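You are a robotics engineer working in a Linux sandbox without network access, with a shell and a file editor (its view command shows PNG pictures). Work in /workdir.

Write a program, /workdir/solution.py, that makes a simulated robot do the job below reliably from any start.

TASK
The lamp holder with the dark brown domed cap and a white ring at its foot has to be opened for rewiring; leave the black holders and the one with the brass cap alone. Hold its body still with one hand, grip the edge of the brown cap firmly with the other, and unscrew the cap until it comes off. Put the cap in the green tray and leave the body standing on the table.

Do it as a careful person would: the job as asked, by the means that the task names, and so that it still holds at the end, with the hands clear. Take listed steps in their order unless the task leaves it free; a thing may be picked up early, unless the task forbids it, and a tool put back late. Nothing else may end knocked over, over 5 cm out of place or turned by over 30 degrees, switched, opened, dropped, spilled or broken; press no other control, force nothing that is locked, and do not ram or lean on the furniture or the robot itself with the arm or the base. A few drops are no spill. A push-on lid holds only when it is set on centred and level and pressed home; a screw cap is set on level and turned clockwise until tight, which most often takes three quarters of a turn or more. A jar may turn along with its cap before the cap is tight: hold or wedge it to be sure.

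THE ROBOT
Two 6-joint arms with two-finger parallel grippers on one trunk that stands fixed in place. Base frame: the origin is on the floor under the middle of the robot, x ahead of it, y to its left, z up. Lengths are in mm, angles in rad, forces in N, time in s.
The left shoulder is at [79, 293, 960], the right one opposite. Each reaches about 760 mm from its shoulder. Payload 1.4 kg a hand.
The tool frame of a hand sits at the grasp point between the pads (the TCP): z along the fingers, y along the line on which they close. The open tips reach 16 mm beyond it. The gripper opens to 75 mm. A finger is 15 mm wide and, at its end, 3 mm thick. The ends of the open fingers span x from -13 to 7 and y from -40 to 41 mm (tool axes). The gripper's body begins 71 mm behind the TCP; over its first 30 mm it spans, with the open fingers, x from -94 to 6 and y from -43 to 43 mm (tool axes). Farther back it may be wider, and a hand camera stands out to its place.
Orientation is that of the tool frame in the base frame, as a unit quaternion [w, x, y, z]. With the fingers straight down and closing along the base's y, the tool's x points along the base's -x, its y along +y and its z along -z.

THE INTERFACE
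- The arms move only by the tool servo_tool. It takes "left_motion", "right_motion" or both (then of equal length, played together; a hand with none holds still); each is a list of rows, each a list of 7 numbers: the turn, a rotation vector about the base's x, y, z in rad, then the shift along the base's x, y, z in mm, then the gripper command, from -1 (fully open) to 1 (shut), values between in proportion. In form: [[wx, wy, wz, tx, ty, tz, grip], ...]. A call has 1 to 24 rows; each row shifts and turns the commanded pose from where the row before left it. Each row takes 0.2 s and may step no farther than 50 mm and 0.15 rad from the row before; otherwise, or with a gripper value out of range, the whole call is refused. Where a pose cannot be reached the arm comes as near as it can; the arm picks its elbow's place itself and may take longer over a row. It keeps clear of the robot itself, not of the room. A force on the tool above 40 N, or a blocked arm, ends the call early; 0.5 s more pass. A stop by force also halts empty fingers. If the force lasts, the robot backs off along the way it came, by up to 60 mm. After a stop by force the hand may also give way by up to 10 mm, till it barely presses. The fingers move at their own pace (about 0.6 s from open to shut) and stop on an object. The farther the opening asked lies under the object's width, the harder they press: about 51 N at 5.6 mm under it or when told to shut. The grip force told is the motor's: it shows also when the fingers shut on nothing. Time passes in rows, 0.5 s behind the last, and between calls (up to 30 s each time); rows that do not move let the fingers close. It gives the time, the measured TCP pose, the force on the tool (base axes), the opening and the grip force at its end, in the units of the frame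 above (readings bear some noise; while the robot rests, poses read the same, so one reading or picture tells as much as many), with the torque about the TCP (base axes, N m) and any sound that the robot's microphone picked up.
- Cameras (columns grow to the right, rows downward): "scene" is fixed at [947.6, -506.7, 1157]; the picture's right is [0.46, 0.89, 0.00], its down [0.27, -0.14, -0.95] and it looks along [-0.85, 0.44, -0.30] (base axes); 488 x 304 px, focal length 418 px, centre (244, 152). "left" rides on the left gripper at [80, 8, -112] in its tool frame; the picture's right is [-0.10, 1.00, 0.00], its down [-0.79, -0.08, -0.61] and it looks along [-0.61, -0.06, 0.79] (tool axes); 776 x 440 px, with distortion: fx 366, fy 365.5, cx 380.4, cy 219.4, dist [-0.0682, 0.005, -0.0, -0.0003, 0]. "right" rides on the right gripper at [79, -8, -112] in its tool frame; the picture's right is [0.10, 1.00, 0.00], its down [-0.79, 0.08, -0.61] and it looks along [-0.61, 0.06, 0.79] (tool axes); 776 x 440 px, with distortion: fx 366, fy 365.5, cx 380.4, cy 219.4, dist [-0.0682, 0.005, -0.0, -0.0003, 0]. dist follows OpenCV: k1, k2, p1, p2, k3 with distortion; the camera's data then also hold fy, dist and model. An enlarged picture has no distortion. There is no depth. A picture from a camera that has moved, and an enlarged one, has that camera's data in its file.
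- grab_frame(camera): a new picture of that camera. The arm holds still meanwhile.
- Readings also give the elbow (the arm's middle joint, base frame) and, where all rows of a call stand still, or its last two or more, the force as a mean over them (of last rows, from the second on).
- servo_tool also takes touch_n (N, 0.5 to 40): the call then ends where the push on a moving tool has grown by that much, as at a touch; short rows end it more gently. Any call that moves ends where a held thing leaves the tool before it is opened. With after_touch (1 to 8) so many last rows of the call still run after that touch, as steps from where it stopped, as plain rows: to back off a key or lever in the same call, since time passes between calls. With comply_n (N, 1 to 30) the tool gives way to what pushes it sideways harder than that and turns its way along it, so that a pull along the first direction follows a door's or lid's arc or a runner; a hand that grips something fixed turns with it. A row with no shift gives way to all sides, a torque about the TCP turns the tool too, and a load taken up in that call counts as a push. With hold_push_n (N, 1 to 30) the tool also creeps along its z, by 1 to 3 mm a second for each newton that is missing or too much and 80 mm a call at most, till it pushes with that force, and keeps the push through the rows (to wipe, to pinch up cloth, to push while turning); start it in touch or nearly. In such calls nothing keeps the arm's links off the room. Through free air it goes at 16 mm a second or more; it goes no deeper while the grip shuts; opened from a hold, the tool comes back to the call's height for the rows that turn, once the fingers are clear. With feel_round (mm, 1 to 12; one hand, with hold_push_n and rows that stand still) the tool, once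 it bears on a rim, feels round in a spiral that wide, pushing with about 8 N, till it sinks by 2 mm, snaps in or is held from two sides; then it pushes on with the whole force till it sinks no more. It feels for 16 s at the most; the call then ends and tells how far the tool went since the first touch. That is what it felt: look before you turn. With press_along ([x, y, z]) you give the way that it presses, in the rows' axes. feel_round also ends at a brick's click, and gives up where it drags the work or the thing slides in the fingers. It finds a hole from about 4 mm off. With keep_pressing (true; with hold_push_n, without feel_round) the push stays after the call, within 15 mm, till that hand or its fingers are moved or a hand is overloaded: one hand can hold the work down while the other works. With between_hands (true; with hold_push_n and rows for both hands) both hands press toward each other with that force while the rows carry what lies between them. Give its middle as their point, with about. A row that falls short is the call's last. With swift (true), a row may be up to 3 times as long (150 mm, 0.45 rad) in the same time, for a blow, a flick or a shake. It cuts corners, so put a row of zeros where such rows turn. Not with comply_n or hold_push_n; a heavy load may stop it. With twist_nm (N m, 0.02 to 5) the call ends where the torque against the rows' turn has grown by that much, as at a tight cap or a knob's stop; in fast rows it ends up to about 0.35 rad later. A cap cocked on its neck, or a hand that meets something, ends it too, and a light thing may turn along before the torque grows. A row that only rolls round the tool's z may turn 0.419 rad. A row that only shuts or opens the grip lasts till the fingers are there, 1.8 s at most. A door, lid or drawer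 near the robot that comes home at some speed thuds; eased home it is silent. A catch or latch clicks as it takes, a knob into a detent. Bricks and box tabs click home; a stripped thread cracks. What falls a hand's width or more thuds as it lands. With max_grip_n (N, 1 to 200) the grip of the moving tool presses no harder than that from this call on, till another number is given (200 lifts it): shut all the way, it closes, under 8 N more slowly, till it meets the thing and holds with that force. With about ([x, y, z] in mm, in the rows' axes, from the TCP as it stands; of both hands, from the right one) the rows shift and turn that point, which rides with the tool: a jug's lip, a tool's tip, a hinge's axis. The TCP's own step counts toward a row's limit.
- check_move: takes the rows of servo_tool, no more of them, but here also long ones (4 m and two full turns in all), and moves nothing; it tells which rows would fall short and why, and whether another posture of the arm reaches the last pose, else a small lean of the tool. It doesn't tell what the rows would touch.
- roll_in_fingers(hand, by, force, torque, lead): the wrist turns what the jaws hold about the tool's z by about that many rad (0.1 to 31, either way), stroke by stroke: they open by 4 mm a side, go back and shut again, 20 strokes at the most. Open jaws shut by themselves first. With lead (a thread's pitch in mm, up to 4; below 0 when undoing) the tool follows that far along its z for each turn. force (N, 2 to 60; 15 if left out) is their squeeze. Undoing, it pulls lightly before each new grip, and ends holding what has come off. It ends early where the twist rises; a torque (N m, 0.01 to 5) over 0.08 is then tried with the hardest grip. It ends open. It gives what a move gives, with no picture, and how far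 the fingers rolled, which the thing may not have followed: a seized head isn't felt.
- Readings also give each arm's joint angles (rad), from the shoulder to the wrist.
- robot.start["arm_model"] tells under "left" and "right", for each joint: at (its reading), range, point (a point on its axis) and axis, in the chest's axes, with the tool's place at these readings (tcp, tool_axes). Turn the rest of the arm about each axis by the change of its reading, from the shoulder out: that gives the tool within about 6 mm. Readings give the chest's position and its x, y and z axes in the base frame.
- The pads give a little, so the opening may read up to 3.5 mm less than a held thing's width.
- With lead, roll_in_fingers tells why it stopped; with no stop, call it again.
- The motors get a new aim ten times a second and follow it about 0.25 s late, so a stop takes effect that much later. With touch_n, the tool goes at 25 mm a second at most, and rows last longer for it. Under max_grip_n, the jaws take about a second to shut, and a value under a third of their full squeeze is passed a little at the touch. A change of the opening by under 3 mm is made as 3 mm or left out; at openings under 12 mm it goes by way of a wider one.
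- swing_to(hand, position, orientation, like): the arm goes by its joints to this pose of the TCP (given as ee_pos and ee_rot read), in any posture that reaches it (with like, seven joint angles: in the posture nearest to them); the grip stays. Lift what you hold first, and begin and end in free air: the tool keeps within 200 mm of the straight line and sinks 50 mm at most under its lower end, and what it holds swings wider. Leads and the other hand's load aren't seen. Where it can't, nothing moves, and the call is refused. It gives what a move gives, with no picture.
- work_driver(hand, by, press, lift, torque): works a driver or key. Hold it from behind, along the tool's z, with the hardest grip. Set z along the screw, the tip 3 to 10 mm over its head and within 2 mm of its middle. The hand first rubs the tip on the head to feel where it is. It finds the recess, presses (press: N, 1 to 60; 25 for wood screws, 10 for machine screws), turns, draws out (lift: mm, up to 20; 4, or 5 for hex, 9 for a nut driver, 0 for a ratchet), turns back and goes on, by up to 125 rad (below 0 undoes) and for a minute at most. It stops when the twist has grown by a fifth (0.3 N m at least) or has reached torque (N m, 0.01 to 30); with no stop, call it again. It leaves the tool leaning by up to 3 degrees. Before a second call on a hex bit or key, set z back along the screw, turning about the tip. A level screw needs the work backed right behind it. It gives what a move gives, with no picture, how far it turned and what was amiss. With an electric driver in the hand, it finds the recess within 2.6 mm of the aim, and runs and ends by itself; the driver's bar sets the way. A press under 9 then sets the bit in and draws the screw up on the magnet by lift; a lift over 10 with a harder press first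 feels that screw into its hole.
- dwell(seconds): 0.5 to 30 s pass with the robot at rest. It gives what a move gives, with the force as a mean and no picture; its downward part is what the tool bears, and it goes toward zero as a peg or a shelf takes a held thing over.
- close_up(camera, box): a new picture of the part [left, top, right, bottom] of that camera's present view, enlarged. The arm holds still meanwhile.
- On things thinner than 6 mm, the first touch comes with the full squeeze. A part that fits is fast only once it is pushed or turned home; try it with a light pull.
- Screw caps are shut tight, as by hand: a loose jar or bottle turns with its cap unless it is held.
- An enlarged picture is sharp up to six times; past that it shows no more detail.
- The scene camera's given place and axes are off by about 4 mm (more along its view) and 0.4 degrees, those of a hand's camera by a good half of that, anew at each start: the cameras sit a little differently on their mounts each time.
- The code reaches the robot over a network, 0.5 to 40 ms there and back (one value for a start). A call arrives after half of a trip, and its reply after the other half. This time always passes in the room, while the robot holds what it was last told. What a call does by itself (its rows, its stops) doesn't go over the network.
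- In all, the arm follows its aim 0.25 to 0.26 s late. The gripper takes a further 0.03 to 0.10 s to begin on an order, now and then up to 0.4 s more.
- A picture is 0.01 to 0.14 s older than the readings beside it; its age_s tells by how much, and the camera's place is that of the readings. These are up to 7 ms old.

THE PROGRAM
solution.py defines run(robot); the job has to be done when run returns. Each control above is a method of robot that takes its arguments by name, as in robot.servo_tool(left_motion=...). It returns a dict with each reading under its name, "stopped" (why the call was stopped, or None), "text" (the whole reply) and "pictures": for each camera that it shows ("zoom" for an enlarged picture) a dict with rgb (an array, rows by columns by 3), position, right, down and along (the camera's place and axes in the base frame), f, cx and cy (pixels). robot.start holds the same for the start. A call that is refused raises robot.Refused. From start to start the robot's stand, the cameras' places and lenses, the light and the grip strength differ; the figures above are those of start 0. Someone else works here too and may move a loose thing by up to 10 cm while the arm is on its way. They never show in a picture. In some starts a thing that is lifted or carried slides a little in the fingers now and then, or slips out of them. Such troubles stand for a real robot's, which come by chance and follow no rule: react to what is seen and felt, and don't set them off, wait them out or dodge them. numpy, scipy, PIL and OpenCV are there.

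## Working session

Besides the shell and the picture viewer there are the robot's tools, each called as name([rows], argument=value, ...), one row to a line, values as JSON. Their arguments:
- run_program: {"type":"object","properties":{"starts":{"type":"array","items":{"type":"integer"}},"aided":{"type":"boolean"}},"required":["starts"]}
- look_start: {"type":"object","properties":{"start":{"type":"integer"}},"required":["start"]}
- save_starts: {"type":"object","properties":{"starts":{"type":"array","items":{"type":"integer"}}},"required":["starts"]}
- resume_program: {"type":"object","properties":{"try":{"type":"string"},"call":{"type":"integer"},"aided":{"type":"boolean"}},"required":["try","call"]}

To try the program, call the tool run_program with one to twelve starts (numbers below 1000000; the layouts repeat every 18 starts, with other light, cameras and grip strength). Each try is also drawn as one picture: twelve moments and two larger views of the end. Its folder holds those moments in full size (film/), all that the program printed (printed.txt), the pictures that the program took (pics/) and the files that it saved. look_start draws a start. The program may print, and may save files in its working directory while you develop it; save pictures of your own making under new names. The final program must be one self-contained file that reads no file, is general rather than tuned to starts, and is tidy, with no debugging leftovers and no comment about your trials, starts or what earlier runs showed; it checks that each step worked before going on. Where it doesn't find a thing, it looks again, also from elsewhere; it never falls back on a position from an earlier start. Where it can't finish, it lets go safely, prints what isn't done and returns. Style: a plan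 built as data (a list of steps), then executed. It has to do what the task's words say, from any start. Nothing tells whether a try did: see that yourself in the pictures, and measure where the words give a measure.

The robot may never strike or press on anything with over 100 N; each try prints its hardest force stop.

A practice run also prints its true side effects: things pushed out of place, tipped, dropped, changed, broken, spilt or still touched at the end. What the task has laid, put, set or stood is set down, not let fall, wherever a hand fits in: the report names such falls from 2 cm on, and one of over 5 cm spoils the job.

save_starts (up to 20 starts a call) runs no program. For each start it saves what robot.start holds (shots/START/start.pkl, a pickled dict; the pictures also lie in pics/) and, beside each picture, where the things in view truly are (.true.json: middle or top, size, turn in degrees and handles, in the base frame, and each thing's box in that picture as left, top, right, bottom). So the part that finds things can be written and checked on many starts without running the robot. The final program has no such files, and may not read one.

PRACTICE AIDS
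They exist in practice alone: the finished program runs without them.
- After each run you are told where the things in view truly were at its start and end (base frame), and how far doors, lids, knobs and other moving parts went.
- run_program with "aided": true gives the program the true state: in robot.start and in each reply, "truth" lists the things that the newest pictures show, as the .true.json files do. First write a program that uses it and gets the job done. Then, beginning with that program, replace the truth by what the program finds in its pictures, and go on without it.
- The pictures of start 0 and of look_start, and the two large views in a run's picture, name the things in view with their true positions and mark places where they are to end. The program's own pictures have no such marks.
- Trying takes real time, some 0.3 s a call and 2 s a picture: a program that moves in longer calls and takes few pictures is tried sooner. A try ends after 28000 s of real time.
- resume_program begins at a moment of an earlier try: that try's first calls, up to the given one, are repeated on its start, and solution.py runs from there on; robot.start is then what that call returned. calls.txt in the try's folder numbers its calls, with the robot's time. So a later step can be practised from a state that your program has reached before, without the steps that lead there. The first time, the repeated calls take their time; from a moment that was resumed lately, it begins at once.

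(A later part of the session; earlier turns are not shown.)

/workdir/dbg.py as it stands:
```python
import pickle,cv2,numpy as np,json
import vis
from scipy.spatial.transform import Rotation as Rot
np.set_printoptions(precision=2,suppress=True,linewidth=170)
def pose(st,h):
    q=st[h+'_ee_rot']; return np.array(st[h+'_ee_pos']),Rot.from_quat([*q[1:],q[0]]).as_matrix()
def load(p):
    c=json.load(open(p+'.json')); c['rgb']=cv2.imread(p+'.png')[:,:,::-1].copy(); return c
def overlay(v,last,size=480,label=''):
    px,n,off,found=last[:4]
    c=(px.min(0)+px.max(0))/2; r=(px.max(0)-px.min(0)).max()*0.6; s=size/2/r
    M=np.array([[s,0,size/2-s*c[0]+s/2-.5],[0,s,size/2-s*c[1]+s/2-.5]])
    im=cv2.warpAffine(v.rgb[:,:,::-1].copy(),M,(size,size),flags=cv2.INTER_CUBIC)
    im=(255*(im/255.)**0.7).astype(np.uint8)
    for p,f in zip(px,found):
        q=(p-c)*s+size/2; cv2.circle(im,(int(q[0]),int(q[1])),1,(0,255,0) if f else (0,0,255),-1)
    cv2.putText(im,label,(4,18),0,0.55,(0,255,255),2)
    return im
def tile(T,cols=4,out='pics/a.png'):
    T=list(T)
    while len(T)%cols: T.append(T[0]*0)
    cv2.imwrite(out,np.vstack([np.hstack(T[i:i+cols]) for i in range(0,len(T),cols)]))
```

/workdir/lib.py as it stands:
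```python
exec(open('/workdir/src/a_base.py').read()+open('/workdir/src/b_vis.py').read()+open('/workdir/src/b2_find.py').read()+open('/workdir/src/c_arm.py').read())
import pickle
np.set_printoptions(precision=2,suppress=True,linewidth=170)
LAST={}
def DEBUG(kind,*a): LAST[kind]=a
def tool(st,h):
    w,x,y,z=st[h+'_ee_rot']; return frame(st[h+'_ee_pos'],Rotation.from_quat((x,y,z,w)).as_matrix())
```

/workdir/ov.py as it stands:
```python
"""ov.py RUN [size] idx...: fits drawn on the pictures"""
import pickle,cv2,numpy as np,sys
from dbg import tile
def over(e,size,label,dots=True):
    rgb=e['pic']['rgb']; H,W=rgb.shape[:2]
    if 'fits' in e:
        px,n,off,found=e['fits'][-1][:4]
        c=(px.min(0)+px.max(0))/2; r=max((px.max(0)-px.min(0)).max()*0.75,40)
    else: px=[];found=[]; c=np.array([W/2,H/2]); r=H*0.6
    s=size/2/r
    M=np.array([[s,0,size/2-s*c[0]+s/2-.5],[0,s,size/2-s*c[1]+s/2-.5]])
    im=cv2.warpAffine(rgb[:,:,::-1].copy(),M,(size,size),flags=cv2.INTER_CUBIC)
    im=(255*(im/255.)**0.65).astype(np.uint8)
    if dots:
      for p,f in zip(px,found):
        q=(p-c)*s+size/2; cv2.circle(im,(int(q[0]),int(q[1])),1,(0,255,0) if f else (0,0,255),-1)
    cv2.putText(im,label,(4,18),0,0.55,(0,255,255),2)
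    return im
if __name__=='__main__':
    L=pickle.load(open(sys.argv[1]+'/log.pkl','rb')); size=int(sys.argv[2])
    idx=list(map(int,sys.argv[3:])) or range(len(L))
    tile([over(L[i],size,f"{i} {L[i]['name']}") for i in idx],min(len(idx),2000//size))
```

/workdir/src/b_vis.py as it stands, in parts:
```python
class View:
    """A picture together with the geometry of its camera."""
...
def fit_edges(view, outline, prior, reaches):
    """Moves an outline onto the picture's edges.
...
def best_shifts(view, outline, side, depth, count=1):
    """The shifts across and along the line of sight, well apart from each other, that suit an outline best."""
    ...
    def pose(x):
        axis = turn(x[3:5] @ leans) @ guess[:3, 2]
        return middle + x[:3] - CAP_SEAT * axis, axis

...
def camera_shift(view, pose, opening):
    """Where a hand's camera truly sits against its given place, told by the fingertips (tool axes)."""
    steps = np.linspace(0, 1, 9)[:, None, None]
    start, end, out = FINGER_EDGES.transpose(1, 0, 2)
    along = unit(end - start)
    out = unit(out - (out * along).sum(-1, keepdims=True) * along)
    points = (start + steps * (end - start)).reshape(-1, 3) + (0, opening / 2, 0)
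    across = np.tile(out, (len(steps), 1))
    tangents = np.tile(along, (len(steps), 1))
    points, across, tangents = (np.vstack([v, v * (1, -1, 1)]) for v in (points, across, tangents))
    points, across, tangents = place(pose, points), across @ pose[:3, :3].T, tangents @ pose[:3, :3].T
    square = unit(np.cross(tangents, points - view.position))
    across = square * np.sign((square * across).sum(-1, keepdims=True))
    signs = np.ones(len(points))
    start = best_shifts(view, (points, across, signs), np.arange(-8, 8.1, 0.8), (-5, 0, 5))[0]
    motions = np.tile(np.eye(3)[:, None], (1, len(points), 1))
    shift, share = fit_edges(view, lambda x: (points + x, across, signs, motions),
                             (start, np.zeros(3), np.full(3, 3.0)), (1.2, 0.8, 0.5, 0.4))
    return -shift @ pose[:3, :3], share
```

run_program(starts=[103,107,110,111,112,113,114,115,116,117,118,119])

```text
start 103: the program ran to its end; ended at 278 s after 285 calls; force stops 0; side effects: none; picture: runs/027_start103/film.png
truly, at the start (base frame, mm): brown lamp holder middle [520.0, -90.0, 780.0], turned 180.0 degrees; sorting tray middle [420.0, 90.0, 774.0], turned 180.0 degrees; brown lamp holder cap middle [520.0, -90.0, 805.0], turned 180.0 degrees; sorting tray middle [578.0, 60.0, 774.0], turned 179.0 degrees; screwdriver middle [545.0, 399.0, 768.0], turned 0.0 degrees; kitchen scale middle [638.0, -290.0, 769.0], turned -90.0 degrees
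truly, at the end (base frame, mm): brown lamp holder middle [525.0, -88.0, 780.0], turned 177.0 degrees; brown lamp holder cap middle [428.0, 89.0, 776.0], turned 24.0 degrees; sorting tray middle [421.0, 89.0, 774.0], turned 180.0 degrees; kitchen scale tare button middle [552.0, -345.0, 779.0], slid to -0.0 (shut 0.0, open 2.0); screwdriver middle [545.0, 399.0, 768.0], turned 0.0 degrees; sorting tray middle [578.0, 60.0, 774.0], turned 179.0 degrees; kitchen scale middle [638.0, -290.0, 769.0], turned -90.0 degrees
truly, parts that move: kitchen scale tare button slides from 0 (shut) to 2 (open) mm: -0 at the start, -0 to -0 on the way, -0 at the end; lot two bulb carton flap turns from 0 (shut) to 170 (open) degrees: 0 at the start, 0 to 0 on the way, 0 at the end
The cap lies in the green tray and the body stands on the table.

start 107: the program ran to its end; ended at 277 s after 284 calls; force stops 0; side effects: none; picture: runs/027_start107/film.png
truly, at the start (base frame, mm): brown lamp holder middle [520.0, -90.0, 780.0], turned 180.0 degrees; sorting tray middle [420.0, 90.0, 774.0], turned 180.0 degrees; sorting tray middle [578.0, 60.0, 774.0], turned 179.0 degrees; brown lamp holder cap middle [520.0, -90.0, 805.0], turned 180.0 degrees; screwdriver middle [545.0, 399.0, 768.0], turned 0.0 degrees; kitchen scale tare button middle [552.0, -345.0, 779.0], slid to -0.0 (shut 0.0, open 2.0)
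truly, at the end (base frame, mm): brown lamp holder middle [522.0, -88.0, 780.0], turned -178.0 degrees; sorting tray middle [422.0, 89.0, 774.0], turned 180.0 degrees; brown lamp holder cap middle [431.0, 88.0, 776.0], turned 20.0 degrees; kitchen scale tare button middle [552.0, -345.0, 779.0], slid to -0.0 (shut 0.0, open 2.0); screwdriver middle [545.0, 399.0, 768.0], turned 0.0 degrees; sorting tray middle [578.0, 60.0, 774.0], turned 179.0 degrees; kitchen scale middle [638.0, -290.0, 769.0], turned -90.0 degrees
truly, parts that move: kitchen scale tare button slides from 0 (shut) to 2 (open) mm: -0 at the start, -0 to -0 on the way, -0 at the end; lot two bulb carton flap turns from 0 (shut) to 170 (open) degrees: 0 at the start, 0 to 0 on the way, 0 at the end
The cap lies in the green tray and the body stands on the table.

start 110: the program ran to its end; ended at 283 s after 282 calls; force stops 0; side effects: none; picture: runs/027_start110/film.png
truly, at the start (base frame, mm): brown lamp holder middle [520.0, -90.0, 780.0], turned 180.0 degrees; sorting tray middle [420.0, 90.0, 774.0], turned 180.0 degrees; kitchen scale tare button middle [552.0, -345.0, 779.0], slid to -0.0 (shut 0.0, open 2.0); sorting tray middle [578.0, 60.0, 774.0], turned 179.0 degrees; brown lamp holder cap middle [520.0, -90.0, 805.0], turned 180.0 degrees; screwdriver middle [545.0, 399.0, 768.0], turned 0.0 degrees; kitchen scale middle [638.0, -290.0, 769.0], turned -90.0 degrees
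truly, at the end (base frame, mm): brown lamp holder middle [522.0, -89.0, 780.0], turned -176.0 degrees; sorting tray middle [421.0, 89.0, 774.0], turned 180.0 degrees; brown lamp holder cap middle [424.0, 82.0, 776.0], turned 18.0 degrees; kitchen scale tare button middle [552.0, -345.0, 779.0], slid to -0.0 (shut 0.0, open 2.0); screwdriver middle [545.0, 399.0, 768.0], turned 0.0 degrees; sorting tray middle [578.0, 60.0, 774.0], turned 179.0 degrees; kitchen scale middle [638.0, -290.0, 769.0], turned -90.0 degrees
truly, parts that move: kitchen scale tare button slides from 0 (shut) to 2 (open) mm: -0 at the start, -0 to -0 on the way, -0 at the end; lot two bulb carton flap turns from 0 (shut) to 170 (open) degrees: 0 at the start, 0 to 0 on the way, 0 at the end; lot one bulb carton flap turns from 0 (shut) to 170 (open) degrees: 0 at the start, 0 to 0 on the way, 0 at the end
The cap lies in the green tray and the body stands on the table.

start 111: the program ran to its end; ended at 294 s after 291 calls; force stops 0; side effects: none; picture: runs/027_start111/film.png
truly, at the start (base frame, mm): brown lamp holder middle [470.0, -40.0, 780.0], turned 180.0 degrees; sorting tray middle [370.0, 140.0, 774.0], turned -180.0 degrees; sorting tray middle [528.0, 110.0, 774.0], turned 179.0 degrees; screwdriver middle [495.0, 449.0, 768.0], turned 0.0 degrees; brown lamp holder cap middle [470.0, -40.0, 805.0], turned 180.0 degrees; kitchen scale middle [588.0, -240.0, 769.0], turned -90.0 degrees; lot two bulb carton flap middle [735.0, 304.0, 783.0], turned to 0.0 degrees (shut 0.0, open 170.0); bulb carton middle [736.0, 346.0, 785.0], turned 178.0 degrees; sooty fuse middle [529.0, 605.0, 767.0], turned -180.0 degrees
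truly, at the end (base frame, mm): brown lamp holder middle [471.0, -39.0, 780.0], turned -177.0 degrees; brown lamp holder cap middle [371.0, 128.0, 776.0], turned 41.0 degrees; sorting tray middle [372.0, 139.0, 774.0], turned -180.0 degrees; kitchen scale tare button middle [502.0, -295.0, 779.0], slid to -0.0 (shut 0.0, open 2.0); sorting tray middle [528.0, 110.0, 774.0], turned 179.0 degrees; screwdriver middle [495.0, 449.0, 768.0], turned 0.0 degrees; kitchen scale middle [588.0, -240.0, 769.0], turned -90.0 degrees
truly, parts that move: lot two bulb carton flap turns from 0 (shut) to 170 (open) degrees: 0 at the start, 0 to 0 on the way, 0 at the end; kitchen scale tare button slides from 0 (shut) to 2 (open) mm: -0 at the start, -0 to -0 on the way, -0 at the end; lot one bulb carton flap turns from 0 (shut) to 170 (open) degrees: 0 at the start, 0 to 0 on the way, 0 at the end
The cap lies in the green tray and the body stands on the table.

start 112: the program ran to its end; ended at 292 s after 296 calls; force stops 0; side effects: none; picture: runs/027_start112/film.png
truly, at the start (base frame, mm): brown lamp holder middle [420.0, -90.0, 780.0], turned 180.0 degrees; brown lamp holder cap middle [420.0, -90.0, 805.0], turned 180.0 degrees; sorting tray middle [320.0, 90.0, 774.0], turned 180.0 degrees; kitchen scale tare button middle [452.0, -345.0, 779.0], slid to -0.0 (shut 0.0, open 2.0); kitchen scale middle [538.0, -290.0, 769.0], turned -90.0 degrees; sorting tray middle [478.0, 60.0, 774.0], turned 179.0 degrees; screwdriver middle [445.0, 399.0, 768.0], turned 0.0 degrees; dusting brush middle [670.0, -150.0, 768.0], turned -6.0 degrees; lot two bulb carton flap middle [685.0, 254.0, 783.0], turned to 0.0 degrees (shut 0.0, open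 170.0); bulb carton middle [686.0, 295.0, 785.0], turned 178.0 degrees; dashboard bulb middle [656.0, 364.0, 778.0], turned -144.0 degrees; pear bulb middle [675.0, 375.0, 775.0], turned 84.0 degrees; festoon bulb middle [667.0, 410.0, 785.0], turned -159.0 degrees; lot one bulb carton flap middle [735.0, 255.0, 783.0], turned to 0.0 degrees (shut 0.0, open 170.0); festoon bulb middle [680.0, 394.0, 776.0], turned 172.0 degrees; festoon bulb middle [679.0, 389.0, 767.0], turned 177.0 degrees
truly, at the end (base frame, mm): brown lamp holder middle [424.0, -91.0, 780.0], turned 179.0 degrees; brown lamp holder cap middle [338.0, 88.0, 776.0], turned 36.0 degrees; sorting tray middle [330.0, 91.0, 774.0], turned -180.0 degrees; kitchen scale tare button middle [452.0, -345.0, 779.0], slid to -0.0 (shut 0.0, open 2.0); screwdriver middle [445.0, 399.0, 768.0], turned 0.0 degrees; kitchen scale middle [538.0, -290.0, 769.0], turned -90.0 degrees; sorting tray middle [478.0, 60.0, 774.0], turned 179.0 degrees
truly, parts that move: kitchen scale tare button slides from 0 (shut) to 2 (open) mm: -0 at the start, -0 to -0 on the way, -0 at the end; lot two bulb carton flap turns from 0 (shut) to 170 (open) degrees: 0 at the start, 0 to 0 on the way, 0 at the end; lot one bulb carton flap turns from 0 (shut) to 170 (open) degrees: 0 at the start, 0 to 0 on the way, 0 at the end
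The cap lies in the green tray and the body stands on the table.

start 113: the program ran to its end; ended at 346 s after 323 calls; force stops 0; side effects: none; picture: runs/027_start113/film.png
truly, at the start (base frame, mm): brown lamp holder middle [520.0, -90.0, 780.0], turned 180.0 degrees; sorting tray middle [420.0, 90.0, 774.0], turned 180.0 degrees; brown lamp holder cap middle [520.0, -90.0, 805.0], turned 180.0 degrees; sorting tray middle [578.0, 60.0, 774.0], turned 179.0 degrees; screwdriver middle [545.0, 399.0, 768.0], turned 0.0 degrees; kitchen scale middle [638.0, -290.0, 769.0], turned -90.0 degrees
truly, at the end (base frame, mm): brown lamp holder middle [519.0, -89.0, 780.0], turned 179.0 degrees; sorting tray middle [421.0, 89.0, 774.0], turned 180.0 degrees; brown lamp holder cap middle [432.0, 80.0, 776.0], turned -9.0 degrees; kitchen scale tare button middle [552.0, -345.0, 779.0], slid to -0.0 (shut 0.0, open 2.0); screwdriver middle [545.0, 399.0, 768.0], turned 0.0 degrees; sorting tray middle [578.0, 60.0, 774.0], turned 179.0 degrees; kitchen scale middle [638.0, -290.0, 769.0], turned -90.0 degrees
truly, parts that move: kitchen scale tare button slides from 0 (shut) to 2 (open) mm: -0 at the start, -0 to -0 on the way, -0 at the end; lot two bulb carton flap turns from 0 (shut) to 170 (open) degrees: 0 at the start, 0 to 0 on the way, 0 at the end; lot one bulb carton flap turns from 0 (shut) to 170 (open) degrees: 0 at the start, 0 to 0 on the way, 0 at the end
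Could not unscrew the cap: the left hand was stopped: stopped in row 8 (left hand): the held thing left the tool; the commanded pose is now the measured one
The cap lies in the green tray and the body stands on the table.

start 114: the program ran to its end; ended at 281 s after 282 calls; force stops 0; side effects: none; picture: runs/027_start114/film.png
truly, at the start (base frame, mm): brown lamp holder middle [470.0, -40.0, 780.0], turned 180.0 degrees; sorting tray middle [370.0, 140.0, 774.0], turned 180.0 degrees; sorting tray middle [528.0, 110.0, 774.0], turned 179.0 degrees; kitchen scale tare button middle [502.0, -295.0, 779.0], slid to -0.0 (shut 0.0, open 2.0); brown lamp holder cap middle [470.0, -40.0, 805.0], turned 180.0 degrees; screwdriver middle [495.0, 449.0, 768.0], turned 0.0 degrees; kitchen scale middle [588.0, -240.0, 769.0], turned -90.0 degrees
truly, at the end (base frame, mm): brown lamp holder middle [473.0, -40.0, 780.0], turned 179.0 degrees; sorting tray middle [373.0, 138.0, 774.0], turned 180.0 degrees; brown lamp holder cap middle [386.0, 133.0, 776.0], turned 19.0 degrees; kitchen scale tare button middle [502.0, -295.0, 779.0], slid to -0.0 (shut 0.0, open 2.0); sorting tray middle [528.0, 110.0, 774.0], turned 179.0 degrees; screwdriver middle [495.0, 449.0, 768.0], turned 0.0 degrees; kitchen scale middle [588.0, -240.0, 769.0], turned -90.0 degrees
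truly, parts that move: kitchen scale tare button slides from 0 (shut) to 2 (open) mm: -0 at the start, -0 to -0 on the way, -0 at the end; lot two bulb carton flap turns from 0 (shut) to 170 (open) degrees: 0 at the start, 0 to 0 on the way, 0 at the end; lot one bulb carton flap turns from 0 (shut) to 170 (open) degrees: 0 at the start, 0 to 0 on the way, 0 at the end
The cap lies in the green tray and the body stands on the table.

start 115: the program ran to its end; ended at 287 s after 285 calls; force stops 0; side effects: none; picture: runs/027_start115/film.png
truly, at the start (base frame, mm): brown lamp holder middle [420.0, -90.0, 780.0], turned 180.0 degrees; sorting tray middle [320.0, 90.0, 774.0], turned 180.0 degrees; sorting tray middle [478.0, 60.0, 774.0], turned 179.0 degrees; kitchen scale tare button middle [452.0, -345.0, 779.0], slid to -0.0 (shut 0.0, open 2.0); brown lamp holder cap middle [420.0, -90.0, 805.0], turned 180.0 degrees; kitchen scale middle [538.0, -290.0, 769.0], turned -90.0 degrees; screwdriver middle [445.0, 399.0, 768.0], turned 0.0 degrees; lot two bulb carton flap middle [685.0, 254.0, 783.0], turned to 0.0 degrees (shut 0.0, open 170.0); bulb carton middle [686.0, 295.0, 785.0], turned 178.0 degrees
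truly, at the end (base frame, mm): brown lamp holder middle [421.0, -89.0, 780.0], turned -176.0 degrees; sorting tray middle [323.0, 87.0, 774.0], turned -180.0 degrees; brown lamp holder cap middle [325.0, 77.0, 776.0], turned 31.0 degrees; kitchen scale tare button middle [452.0, -345.0, 779.0], slid to -0.0 (shut 0.0, open 2.0); screwdriver middle [445.0, 399.0, 768.0], turned 0.0 degrees; kitchen scale middle [538.0, -290.0, 769.0], turned -90.0 degrees; sorting tray middle [478.0, 60.0, 774.0], turned 179.0 degrees
truly, parts that move: kitchen scale tare button slides from 0 (shut) to 2 (open) mm: -0 at the start, -0 to -0 on the way, -0 at the end; lot two bulb carton flap turns from 0 (shut) to 170 (open) degrees: 0 at the start, 0 to 0 on the way, 0 at the end
The cap lies in the green tray and the body stands on the table.

start 116: the program ran to its end; ended at 286 s after 287 calls; force stops 0; side effects: none; picture: runs/027_start116/film.png
truly, at the start (base frame, mm): brown lamp holder middle [520.0, -90.0, 780.0], turned 180.0 degrees; sorting tray middle [420.0, 90.0, 774.0], turned 180.0 degrees; sorting tray middle [578.0, 60.0, 774.0], turned 179.0 degrees; kitchen scale tare button middle [552.0, -345.0, 779.0], slid to -0.0 (shut 0.0, open 2.0); brown lamp holder cap middle [520.0, -90.0, 805.0], turned 180.0 degrees; screwdriver middle [545.0, 399.0, 768.0], turned 0.0 degrees; kitchen scale middle [638.0, -290.0, 769.0], turned -90.0 degrees
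truly, at the end (base frame, mm): brown lamp holder middle [520.0, -90.0, 780.0], turned -178.0 degrees; sorting tray middle [420.0, 90.0, 774.0], turned 180.0 degrees; brown lamp holder cap middle [434.0, 72.0, 776.0], turned 24.0 degrees; kitchen scale tare button middle [552.0, -345.0, 779.0], slid to -0.0 (shut 0.0, open 2.0); screwdriver middle [545.0, 399.0, 768.0], turned 0.0 degrees; sorting tray middle [578.0, 60.0, 774.0], turned 179.0 degrees; kitchen scale middle [638.0, -290.0, 769.0], turned -90.0 degrees
truly, parts that move: kitchen scale tare button slides from 0 (shut) to 2 (open) mm: -0 at the start, -0 to -0 on the way, -0 at the end; lot two bulb carton flap turns from 0 (shut) to 170 (open) degrees: 0 at the start, 0 to 0 on the way, 0 at the end
The cap lies in the green tray and the body stands on the table.

start 117: the program ran to its end; ended at 279 s after 279 calls; force stops 0; side effects: none; picture: runs/027_start117/film.png
truly, at the start (base frame, mm): brown lamp holder middle [470.0, -40.0, 780.0], turned 180.0 degrees; sorting tray middle [370.0, 140.0, 774.0], turned 180.0 degrees; brown lamp holder cap middle [470.0, -40.0, 805.0], turned 180.0 degrees; sorting tray middle [528.0, 110.0, 774.0], turned 179.0 degrees; screwdriver middle [495.0, 449.0, 768.0], turned 0.0 degrees; kitchen scale tare button middle [502.0, -295.0, 779.0], slid to -0.0 (shut 0.0, open 2.0); kitchen scale middle [588.0, -240.0, 769.0], turned -90.0 degrees; lot two bulb carton flap middle [735.0, 304.0, 783.0], turned to 0.0 degrees (shut 0.0, open 170.0); bulb carton middle [736.0, 345.0, 785.0], turned 178.0 degrees; sooty fuse middle [529.0, 605.0, 767.0], turned 180.0 degrees
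truly, at the end (base frame, mm): brown lamp holder middle [471.0, -41.0, 780.0], turned 177.0 degrees; sorting tray middle [374.0, 137.0, 774.0], turned -180.0 degrees; brown lamp holder cap middle [387.0, 123.0, 776.0], turned 22.0 degrees; kitchen scale tare button middle [502.0, -295.0, 779.0], slid to -0.0 (shut 0.0, open 2.0); sorting tray middle [528.0, 110.0, 774.0], turned 179.0 degrees; screwdriver middle [495.0, 449.0, 768.0], turned 0.0 degrees; kitchen scale middle [588.0, -240.0, 769.0], turned -90.0 degrees
truly, parts that move: kitchen scale tare button slides from 0 (shut) to 2 (open) mm: -0 at the start, -0 to -0 on the way, -0 at the end; lot two bulb carton flap turns from 0 (shut) to 170 (open) degrees: 0 at the start, 0 to 0 on the way, 0 at the end; lot one bulb carton flap turns from 0 (shut) to 170 (open) degrees: 0 at the start, 0 to 0 on the way, 0 at the end
The cap lies in the green tray and the body stands on the table.

start 118: the program ran to its end; ended at 280 s after 286 calls; force stops 0; side effects: none; picture: runs/027_start118/film.png
truly, at the start (base frame, mm): brown lamp holder middle [420.0, -90.0, 780.0], turned 180.0 degrees; brown lamp holder cap middle [420.0, -90.0, 805.0], turned 180.0 degrees; sorting tray middle [320.0, 90.0, 774.0], turned 180.0 degrees; sorting tray middle [478.0, 60.0, 774.0], turned 179.0 degrees; kitchen scale tare button middle [452.0, -345.0, 779.0], slid to -0.0 (shut 0.0, open 2.0); screwdriver middle [445.0, 399.0, 768.0], turned 0.0 degrees; kitchen scale middle [538.0, -290.0, 769.0], turned -90.0 degrees; lot two bulb carton flap middle [685.0, 254.0, 783.0], turned to 0.0 degrees (shut 0.0, open 170.0); bulb carton middle [686.0, 295.0, 785.0], turned 178.0 degrees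; dashboard bulb middle [656.0, 364.0, 778.0], turned -144.0 degrees; dusting brush middle [670.0, -150.0, 768.0], turned -6.0 degrees; pear bulb middle [675.0, 375.0, 775.0], turned 84.0 degrees; festoon bulb middle [667.0, 410.0, 785.0], turned -159.0 degrees; lot one bulb carton flap middle [735.0, 255.0, 783.0], turned to 0.0 degrees (shut 0.0, open 170.0); festoon bulb middle [680.0, 394.0, 776.0], turned 172.0 degrees; festoon bulb middle [679.0, 389.0, 767.0], turned 177.0 degrees
truly, at the end (base frame, mm): brown lamp holder middle [421.0, -89.0, 780.0], turned 180.0 degrees; brown lamp holder cap middle [329.0, 82.0, 776.0], turned 22.0 degrees; sorting tray middle [323.0, 88.0, 774.0], turned 180.0 degrees; kitchen scale middle [538.0, -290.0, 769.0], turned -90.0 degrees; sorting tray middle [478.0, 60.0, 774.0], turned 179.0 degrees
truly, parts that move: kitchen scale tare button slides from 0 (shut) to 2 (open) mm: -0 at the start, -0 to -0 on the way, -0 at the end; lot two bulb carton flap turns from 0 (shut) to 170 (open) degrees: 0 at the start, 0 to 0 on the way, 0 at the end; lot one bulb carton flap turns from 0 (shut) to 170 (open) degrees: 0 at the start, 0 to 0 on the way, 0 at the end
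The cap lies in the green tray and the body stands on the table.

start 119: the program ran to its end; ended at 82 s after 112 calls; force stops 0; side effects: none; picture: runs/027_start119/film.png
truly, at the start (base frame, mm): brown lamp holder middle [520.0, -90.0, 780.0], turned 180.0 degrees; sorting tray middle [420.0, 90.0, 774.0], turned 180.0 degrees; brown lamp holder cap middle [520.0, -90.0, 805.0], turned 180.0 degrees; sorting tray middle [578.0, 60.0, 774.0], turned 179.0 degrees; kitchen scale tare button middle [552.0, -345.0, 779.0], slid to -0.0 (shut 0.0, open 2.0); kitchen scale middle [638.0, -290.0, 769.0], turned -90.0 degrees; screwdriver middle [545.0, 399.0, 768.0], turned 0.0 degrees
truly, at the end (base frame, mm): brown lamp holder middle [520.0, -90.0, 780.0], turned 180.0 degrees; sorting tray middle [420.0, 90.0, 774.0], turned 180.0 degrees; brown lamp holder cap middle [520.0, -90.0, 805.0], turned 180.0 degrees; kitchen scale tare button middle [552.0, -345.0, 779.0], slid to -0.0 (shut 0.0, open 2.0); screwdriver middle [545.0, 399.0, 768.0], turned 0.0 degrees; sorting tray middle [578.0, 60.0, 774.0], turned 179.0 degrees; kitchen scale middle [638.0, -290.0, 769.0], turned -90.0 degrees
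truly, parts that move: kitchen scale tare button slides from 0 (shut) to 2 (open) mm: -0 at the start, -0 to -0 on the way, -0 at the end
Could not check the hand cameras: the left fingertips do not show clearly
Could not check the hand cameras: the left fingertips do not show clearly
Could not check the hand cameras: the left fingertips do not show clearly
Could not check the hand cameras: the left fingertips do not show clearly
Could not check the hand cameras: the left fingertips do not show clearly
Could not check the hand cameras: the left fingertips do not show clearly
Could not check the hand cameras: the left fingertips do not show clearly
Could not check the hand cameras: the left fingertips do not show clearly
Not done: check the hand cameras; find the green tray; find the brown holder; stand the holder where both hands fit; hold the body; unscrew the cap; pick up the loose cap; lay the cap in the green tray; let go of the body; see the cap lie in the tray; stand the body back in its place; take the hands away
```

```bash
cd /workdir && grep lens runs/027_start119/trace.txt | head -8; grep -h lens runs/027_start1{0,1}[0-8]/trace.txt | cut -d' ' -f2- | tr '\n' ';'; echo; python ov.py runs/027_start119 500 0 1 2 3; grep -n -B12 -A60 TROUBLE runs/027_start113/trace.txt | grep -v '~' | cut -c1-175 | head -70
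```

```text
[0] left lens [-0.8  1.1  0.7] 0.49
[1] left lens [-1.1 -0.8  1.6] 0.50
[2] left lens [-0.5 -1.   0.1] 0.38
[3] left lens [-0.6  1.2  0.4] 0.50
[4] left lens [-0.3 -1.3 -0. ] 0.36
[5] left lens [-0.7  1.1  0.9] 0.49
[6] left lens [-0.4 -1.2  0. ] 0.38
[7] left lens [-0.7  1.   1. ] 0.49
left lens [-4.4 -0.7  3.6] 0.85;right lens [-1.9 -3.9  2.3] 0.97;left lens [-1.5  0.2 -0.8] 0.96;right lens [-2.1 -2.5 -4.2] 0.96;left lens [-2.7  1.   2.9] 0.85;right lens [-0.5 -1.9 -0.3] 0.93;left lens [-0.2  1.  -3. ] 0.93;right lens [-2.3  0.4  0.6] 0.92;left lens [ 4.6  3.4 -1. ] 0.97;right lens [ 1.7 -0.3 -4.3] 0.96;left lens [0.4 2.4 0.3] 0.96;right lens [-0.2 -0.3 -0.3] 0.93;left lens [-0.1  1.   0.6] 0.93;right lens [ 2.5  1.2 -3.9] 0.92;left lens [ 0.7  1.1 -0.8] 0.94;right lens [-4.3  2.   3.1] 0.92;left lens [ 0.4 -0.3  3. ] 0.93;right lens [-2.6  0.1 -1.7] 0.96;left lens [ 0.6 -1.5  2.7] 0.90;right lens [-1.7  1.7 -0.6] 0.92;left lens [ 2.6  0.4 -0.6] 0.92;right lens [-2.   2.3 -1.7] 0.96;
239-[58] pull 0: left -0.8 gain -0.7 openings 33.4 34.4
240-[59] left sees foot [ 403.2 -198.4  761.3] moved [-1.7  0.5  0.4] axis [-0.8 -2.1] lift 2.75 share 0.79
242-   #222 l t212 tip [ 403.7 -201.5  798.7] err [0.3 0.2 0.1] 0.3deg F [-9.2, 7.3, 1.7] M [0.02, -0.03, 0.11] op 48.3
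243-[60] left sees foot [ 403.9 -199.7  761.8] moved [-0.6  0.5 -0.5] axis [-1.3 -0.1] lift 3.02 share 0.79
244-[60] stroke miss [ 0.9 -0.2  0.6] tip in holder [ 0.6 -1.7 36.9]
245-   #226 l t216 tip [ 403.6 -203.3  799.1] err [ 0.5 -2.1  1.5] 0.6deg F [7.4, -7.4, -4.0] M [0.07, 0.04, -0.11] op 32.8
246-   #227 l t217 tip [ 403.9 -203.1  812.4] err [ 0.3  0.2 -1.7] 0.3deg F [1.8, -1.4, -3.4] M [-0.03, 0.03, 0.01] op 32.8
247-[60] pull 15: left 13.3 gain 13.4 openings 32.8 34.4
249-   #228 l t218 tip [ 401.3 -181.2  808.6] err [-0.7  0.  -2.8] 0.4deg F [3.3, -3.8, -2.2] M [0.04, 0.07, 0.07] op 32.8
250-   #229 !! ['stopped in row 8 (left hand): the held thing left the tool; the commanded pose is now the measured one']
251:[60] TROUBLE the left hand was stopped: stopped in row 8 (left hand): the held thing left the tool; the commanded pose is now the measured one
253-   #231 l t225 tip [390.  -74.3 875.1] err [-0.7  2.  -1.4] 0.3deg F [5.6, -4.6, -1.3] M [-0.04, -0.07, 0.05] op 51.4
255-   #232 l t226 tip [389.4 -72.9 915. ] err [-0.6  1.4 -0.1] 0.0deg F [1.1, -0.9, -2.1] M [-0.02, -0.05, 0.02] op 51.4
257-   #233 l t230 tip [258.1 262.6 974.7] err [-1.9  2.6 -0.3] 0.5deg F [2.0, -0.2, 1.2] M [-0.02, -0.04, -0.05] op 51.4
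258-   #234 r t231 tip [ 400.  -191.8  767.3] err [0.2 0.5 2.8] 0.2deg F [-0.1, 0.5, 2.4] M [-0.29, 0.03, 0.04] op 34.4
259-   #235 r t232 tip [ 400.9 -192.3  767.1] err [1.  0.  5.6] 0.2deg F [-2.3, 1.2, 3.7] M [-0.39, 0.09, 0.04] op 34.6
261-   #238 r t235 tip [ 405.6 -238.9  834.4] err [1.1 1.8 4. ] 0.7deg F [0.2, 1.3, -1.6] M [0.04, -0.05, -0.04] op 51.4
263-   #239 r t237 tip [ 405.4 -237.4  877. ] err [-0.2  1.5  2.6] 0.3deg F [-0.1, -0.4, -2.8] M [-0.03, -0.01, 0.02] op 51.4
265-   #240 r t240 tip [ 263.6 -258.9  978. ] err [3.6 1.1 3. ] 0.5deg F [4.2, -0.4, 3.5] M [0.1, 0.08, 0.03] op 51.4
266-[60] ==== find the green tray
268-   #242 l t243 tip [229.4 172.1 972.3] err [-0.6  2.1 -2.7] 0.7deg F [-2.5, 2.9, -2.4] M [-0.05, 0.01, -0.07] op 74.5
269-[61] tray [426.   85.9 739.8] yaw 179 share 0.94 n 69
271-   #244 l t245 tip [396.5 120.2 841.5] err [-1.8  1.3 -3.5] 0.5deg F [1.7, -0.6, 2.0] M [0.1, 0.08, 0.08] op 74.5
272-[62] tray [431.8  79.4 749.8] yaw 178 share 0.93 n 120
274-   #246 l t248 tip [259.6 259.8 976.2] err [-0.4 -0.2  1.2] 0.2deg F [-3.9, 1.5, -4.8] M [-0.04, -0.07, -0.06] op 74.5
275-[62] ==== pick up the loose cap
277-   #248 l t251 tip [372.2 114.4 870.9] err [ 0.6 -0.7 -0.1] 0.2deg F [-2.1, 0.9, 1.6] M [0.1, 0.06, 0.05] op 74.5
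278-[64] left sees cap [469.6  27.  759.9] moved [ 1.8 -0.4  0. ] axis [-0.1  0.3 10. ] share 0.14
279-[64] left sees cap [470.5  28.4 767.8] moved [ 2.7  0.7 -7.7] axis [  0.1   0.1 -10. ] share 0.16
280-[64] left sees cap [475.4  37.7 776.5] moved [7.6 3.8 4.3] axis [ 0.3 -8.1 -5.8] share 0.12
281-[64] left sees cap [462.7  34.3 768.9] moved [-1.9  1.3 -3.2] axis [ 4.1 -7.  -5.9] share 0.15
282-[64] left sees cap [464.8  34.3 767.9] moved [ 2.5  3.6 -4.3] axis [ 7.1 -4.  -5.8] share 0.19
283-[64] left sees cap [464.2  37.8 768.9] moved [ 2.8 10.3 -3.2] axis [ 8.3 -0.2 -5.6] share 0.11
284-[64] left sees cap [466.   24.4 770.7] moved [ 3.7  0.2 -1.4] axis [ 7.2  4.2 -5.5] share 0.10
285-[64] left sees cap [452.2  18.2 762. ] moved [-12.4  -3.7 -10.2] axis [ 4.   6.9 -6.1] share 0.11
286-[64] left sees cap [453.3  17.1 767.3] moved [-14.5  -3.9  -4.8] axis [ 0.1  7.2 -7. ] share 0.49
287-[64] left sees cap [469.9  21.2 765.9] moved [-1.2 -0.7 -6.3] axis [-3.4  7.5 -5.7] share 0.17
288-[64] left sees cap [479.1  28.8 765.1] moved [ 5.7  4.6 -7. ] axis [-7.5  3.9 -5.3] share 0.13
289-[64] left sees cap [476.5  35.9 767.6] moved [ 2.3  8.5 -4.6] axis [-8.1  0.3 -5.8] share 0.14
290-[64] left sees cap [476.   31.7 773.5] moved [2.6 1.  1.3] axis [-7.1 -4.2 -5.7] share 0.13
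291-[64] left sees cap [469.8  27.5 772. ] moved [-1.2 -5.5 -0.2] axis [-4.2 -6.9 -5.9] share 0.10
292-[65] left sees cap [562.9  99.9 753.1] moved [15.1 -3.6 -6.7] axis [ 0.5  0.5 10. ] share 0.25
293-[65] left sees cap [553.4 107.7 769.8] moved [ 5.5  4.  -5.7] axis [  0.4   0.6 -10. ] share 0.18
294-[65] left sees cap [551.6 103.2 765. ] moved [ 3.8 -6.7 -7.2] axis [-0.3 -8.2 -5.8] share 0.22
295-[65] left sees cap [540.8 107.7 774.7] moved [-3.8 -1.3  2.5] axis [ 4.5 -7.2 -5.3] share 0.21
296-[65] left sees cap [535.9 110.2 778.4] moved [-6.3  3.6  6.2] axis [ 7.1 -4.1 -5.8] share 0.22
297-[65] left sees cap [528.5 113.9 783.9] moved [-12.9  10.5  11.8] axis [ 8.3 -0.1 -5.5] share 0.24
298-[65] left sees cap [542.5 107.5 771.8] moved [ 0.3  7.3 -0.4] axis [ 7.4  4.  -5.4] share 0.22
299-[65] left sees cap [547.8 100.2 766.5] moved [ 3.2  2.3 -5.7] axis [ 3.4  6.9 -6.4] share 0.20
300-[65] left sees cap [549.5  99.7 768.2] moved [ 1.7  2.7 -3.9] axis [-0.1  8.  -6. ] share 0.23
301-[65] left sees cap [552.8 110.7 795.4] moved [ 1.7 12.9 23.3] axis [-4.5  7.1 -5.4] share 0.27
302-[65] left sees cap [557.6 105.3 767.6] moved [ 4.2  5.1 -4.5] axis [-7.3  3.  -6.1] share 0.28
303-[65] left sees cap [556.2 103.3 761.5] moved [  2.   -0.2 -10.7] axis [-7.9  0.3 -6.2] share 0.33
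304-[65] left sees cap [552.8 104.  765.1] moved [-0.6 -2.6 -7.1] axis [-6.9 -4.4 -5.7] share 0.21
305-[65] left sees cap [547.3 103.7 769.5] moved [-3.8 -5.3 -2.7] axis [-4.3 -6.8 -5.9] share 0.24
306-[66] left sees cap [443.   75.3 760.9] moved [11.2 -4.2  7.1] axis [ 0.5  0.1 10. ] share 0.11
307-[66] left sees cap [447.8  87.3 787.6] moved [15.9  7.6 18.1] axis [ -0.1  -0.2 -10. ] share 0.11
308-[66] left sees cap [443.9  90.8 766.4] moved [12.1  5.   0.2] axis [ 0.1 -8.1 -5.9] share 0.07
309-[66] left sees cap [435.   72.1 773.5] moved [  6.4 -12.9   7.4] axis [ 4.  -7.2 -5.7] share 0.07
310-[66] left sees cap [423.5  67.4 782.1] moved [ -2.7 -15.2  15.9] axis [ 7.1 -4.1 -5.8] share 0.13
311-[66] left sees cap [423.2  61.9 775.9] moved [ -2.2 -17.5   9.7] axis [ 8.3 -0.2 -5.6] share 0.08
```

View /workdir/pics/a.png

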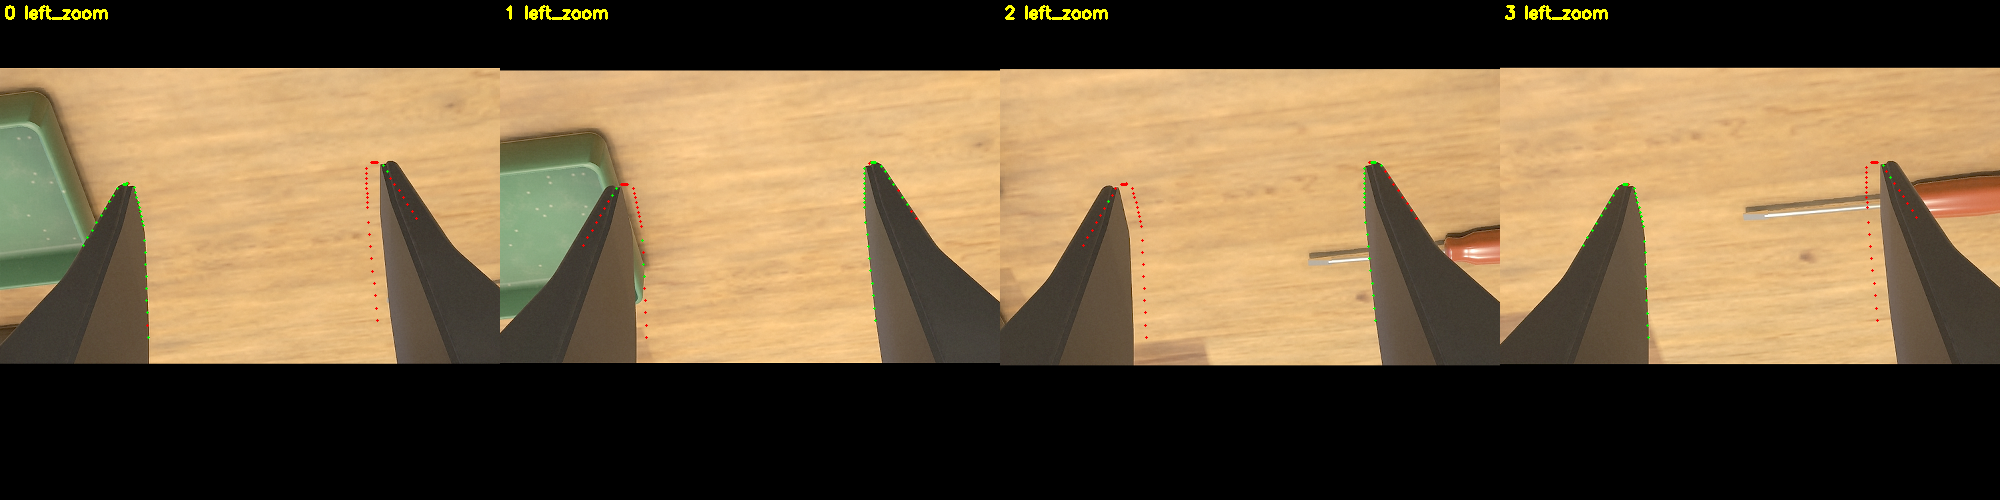

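```bash
cd /workdir && python - <<'E'
p='src/b_vis.py'; s=open(p).read()
old=s[s.index("    start = best_shifts(view, (points, across, signs), np.arange(-8"):s.index("    return -shift @ pose[:3, :3], share")]
new='''    motions = np.tile(np.eye(3)[:, None], (1, len(points), 1))
    starts = best_shifts(view, (points, across, signs), np.arange(-10, 10.1, 0.8), np.arange(-15, 15.1, 2.5), 3)
    shift, share = max((fit_edges(view, lambda x: (points + x, across, signs, motions),
                                  (start, np.zeros(3), np.full(3, 4.0)), (1.2, 0.8, 0.5, 0.4)) for start in starts),
                       key=lambda fit: fit[1])
'''
s=s.replace(old,new); open(p,'w').write(s)
E
cat > t36.py <<'E'
from lib import *
import glob,time
for r in sorted(glob.glob('runs/027_*')+glob.glob('runs/019_*')):
    L=pickle.load(open(r+'/log.pkl','rb')); o=r[5:]
    for e in L[:4]:
        n=[x for x in e.get('notes',[]) if 'lens' in x]
        if not n: continue
        h=n[0].split()[0]; t=time.time()
        s,sh=camera_shift(View(e['pic']),tool(e['st'],h),e['st'][h+'_opening'])
        old=np.array(n[0].split('[')[1].split(']')[0].split(),float)
        o+=f' | {h[0]} {np.round(s,1)} d{np.linalg.norm(s-old):.1f} {sh:.2f} {time.time()-t:.1f}s'
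    print(o)
E
python t36.py
```

```text
019_start100 | l [-2.6 -1.4  0.9] d0.0 0.96 0.1s | r [-5.6  0.5  1.1] d0.1 0.93 0.1s
019_start101 | l [ 0.7 -1.4 -0.2] d0.1 0.94 0.1s | r [-2.8  0.5 -0.1] d0.0 0.94 0.1s
019_start102 | l [0.1 1.2 1.9] d0.1 0.96 0.1s | r [-0.4 -0.9  1.7] d0.1 0.96 0.1s
019_start103 | l [-4.5 -0.6  3.5] d0.1 0.85 0.1s | r [-2.  -3.7  2.1] d0.0 0.97 0.1s
019_start104 | l [ 4.3 -1.3 -0.5] d0.1 0.94 0.1s | r [-1.   2.9 -2.1] d0.0 0.90 0.1s
019_start105 | l [-1.3  1.4  4.4] d0.1 0.94 0.1s | r [-2.1 -0.4 -4. ] d0.1 0.96 0.1s
019_start106 | l [-3.7  2.   4.4] d0.1 0.94 0.1s | r [-1.6  1.3  0.5] d0.0 0.92 0.1s
019_start107 | l [-1.5  0.9 -0.9] d0.0 0.92 0.1s | r [-1.8 -2.3 -4.3] d0.1 0.94 0.1s
019_start108 | l [ 0.9  2.  -0.9] d0.0 0.92 0.1s | r [-1.6  0.5 -0.9] d0.0 0.93 0.1s
019_start109 | l [ 2.4  0.7 -0.8] d0.0 0.96 0.1s | r [-0.   1.2  2.2] d0.1 0.94 0.1s
019_start14 | l [3.  0.1 0.5] d0.0 0.94 0.1s | r [ 0.2 -0.4 -1.5] d0.1 0.90 0.1s
019_start17 | l [-1.2 -0.2  3.5] d0.1 0.97 0.1s | r [-3.5  0.9  0.7] d0.0 0.94 0.1s
027_start103 | l [-4.4 -0.7  3.6] d0.0 0.85 0.1s | r [-1.9 -3.9  2.3] d0.0 0.97 0.1s
027_start107 | l [-1.5  0.2 -0.8] d0.0 0.96 0.1s | r [-2.1 -2.5 -4.2] d0.0 0.96 0.1s
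027_start110 | l [-2.7  1.   3. ] d0.1 0.92 0.1s | r [-0.5 -1.9 -0.3] d0.0 0.93 0.1s
027_start111 | l [-0.2  1.  -3. ] d0.0 0.93 0.1s | r [-2.3  0.4  0.6] d0.0 0.92 0.1s
027_start112 | l [ 4.6  3.4 -1. ] d0.1 0.97 0.1s | r [ 1.7 -0.3 -4.4] d0.1 0.94 0.1s
027_start113 | l [0.4 2.4 0.3] d0.1 0.96 0.1s | r [-0.2 -0.3 -0.3] d0.0 0.93 0.1s
027_start114 | l [-0.1  1.   0.6] d0.0 0.93 0.1s | r [ 2.5  1.2 -3.9] d0.1 0.93 0.1s
027_start115 | l [ 0.7  1.1 -0.8] d0.1 0.94 0.1s | r [-4.3  2.   3.2] d0.1 0.92 0.1s
027_start116 | l [ 0.4 -0.3  3.1] d0.1 0.94 0.1s | r [-2.6  0.1 -1.7] d0.1 0.94 0.1s
027_start117 | l [ 0.6 -1.5  2.7] d0.0 0.90 0.1s | r [-1.7  1.7 -0.6] d0.1 0.92 0.1s
027_start118 | l [ 2.6  0.4 -0.6] d0.0 0.92 0.1s | r [-2.   2.3 -1.7] d0.1 0.96 0.1s
027_start119 | l [-4.4 -0.5  7.1] d7.5 0.97 0.1s | l [-4.5 -0.1  7.4] d6.8 0.94 0.1s | l [-4.7 -0.1  7.4] d8.5 0.96 0.1s | l [-4.5 -0.5  7.3] d8.1 0.96 0.1s
```

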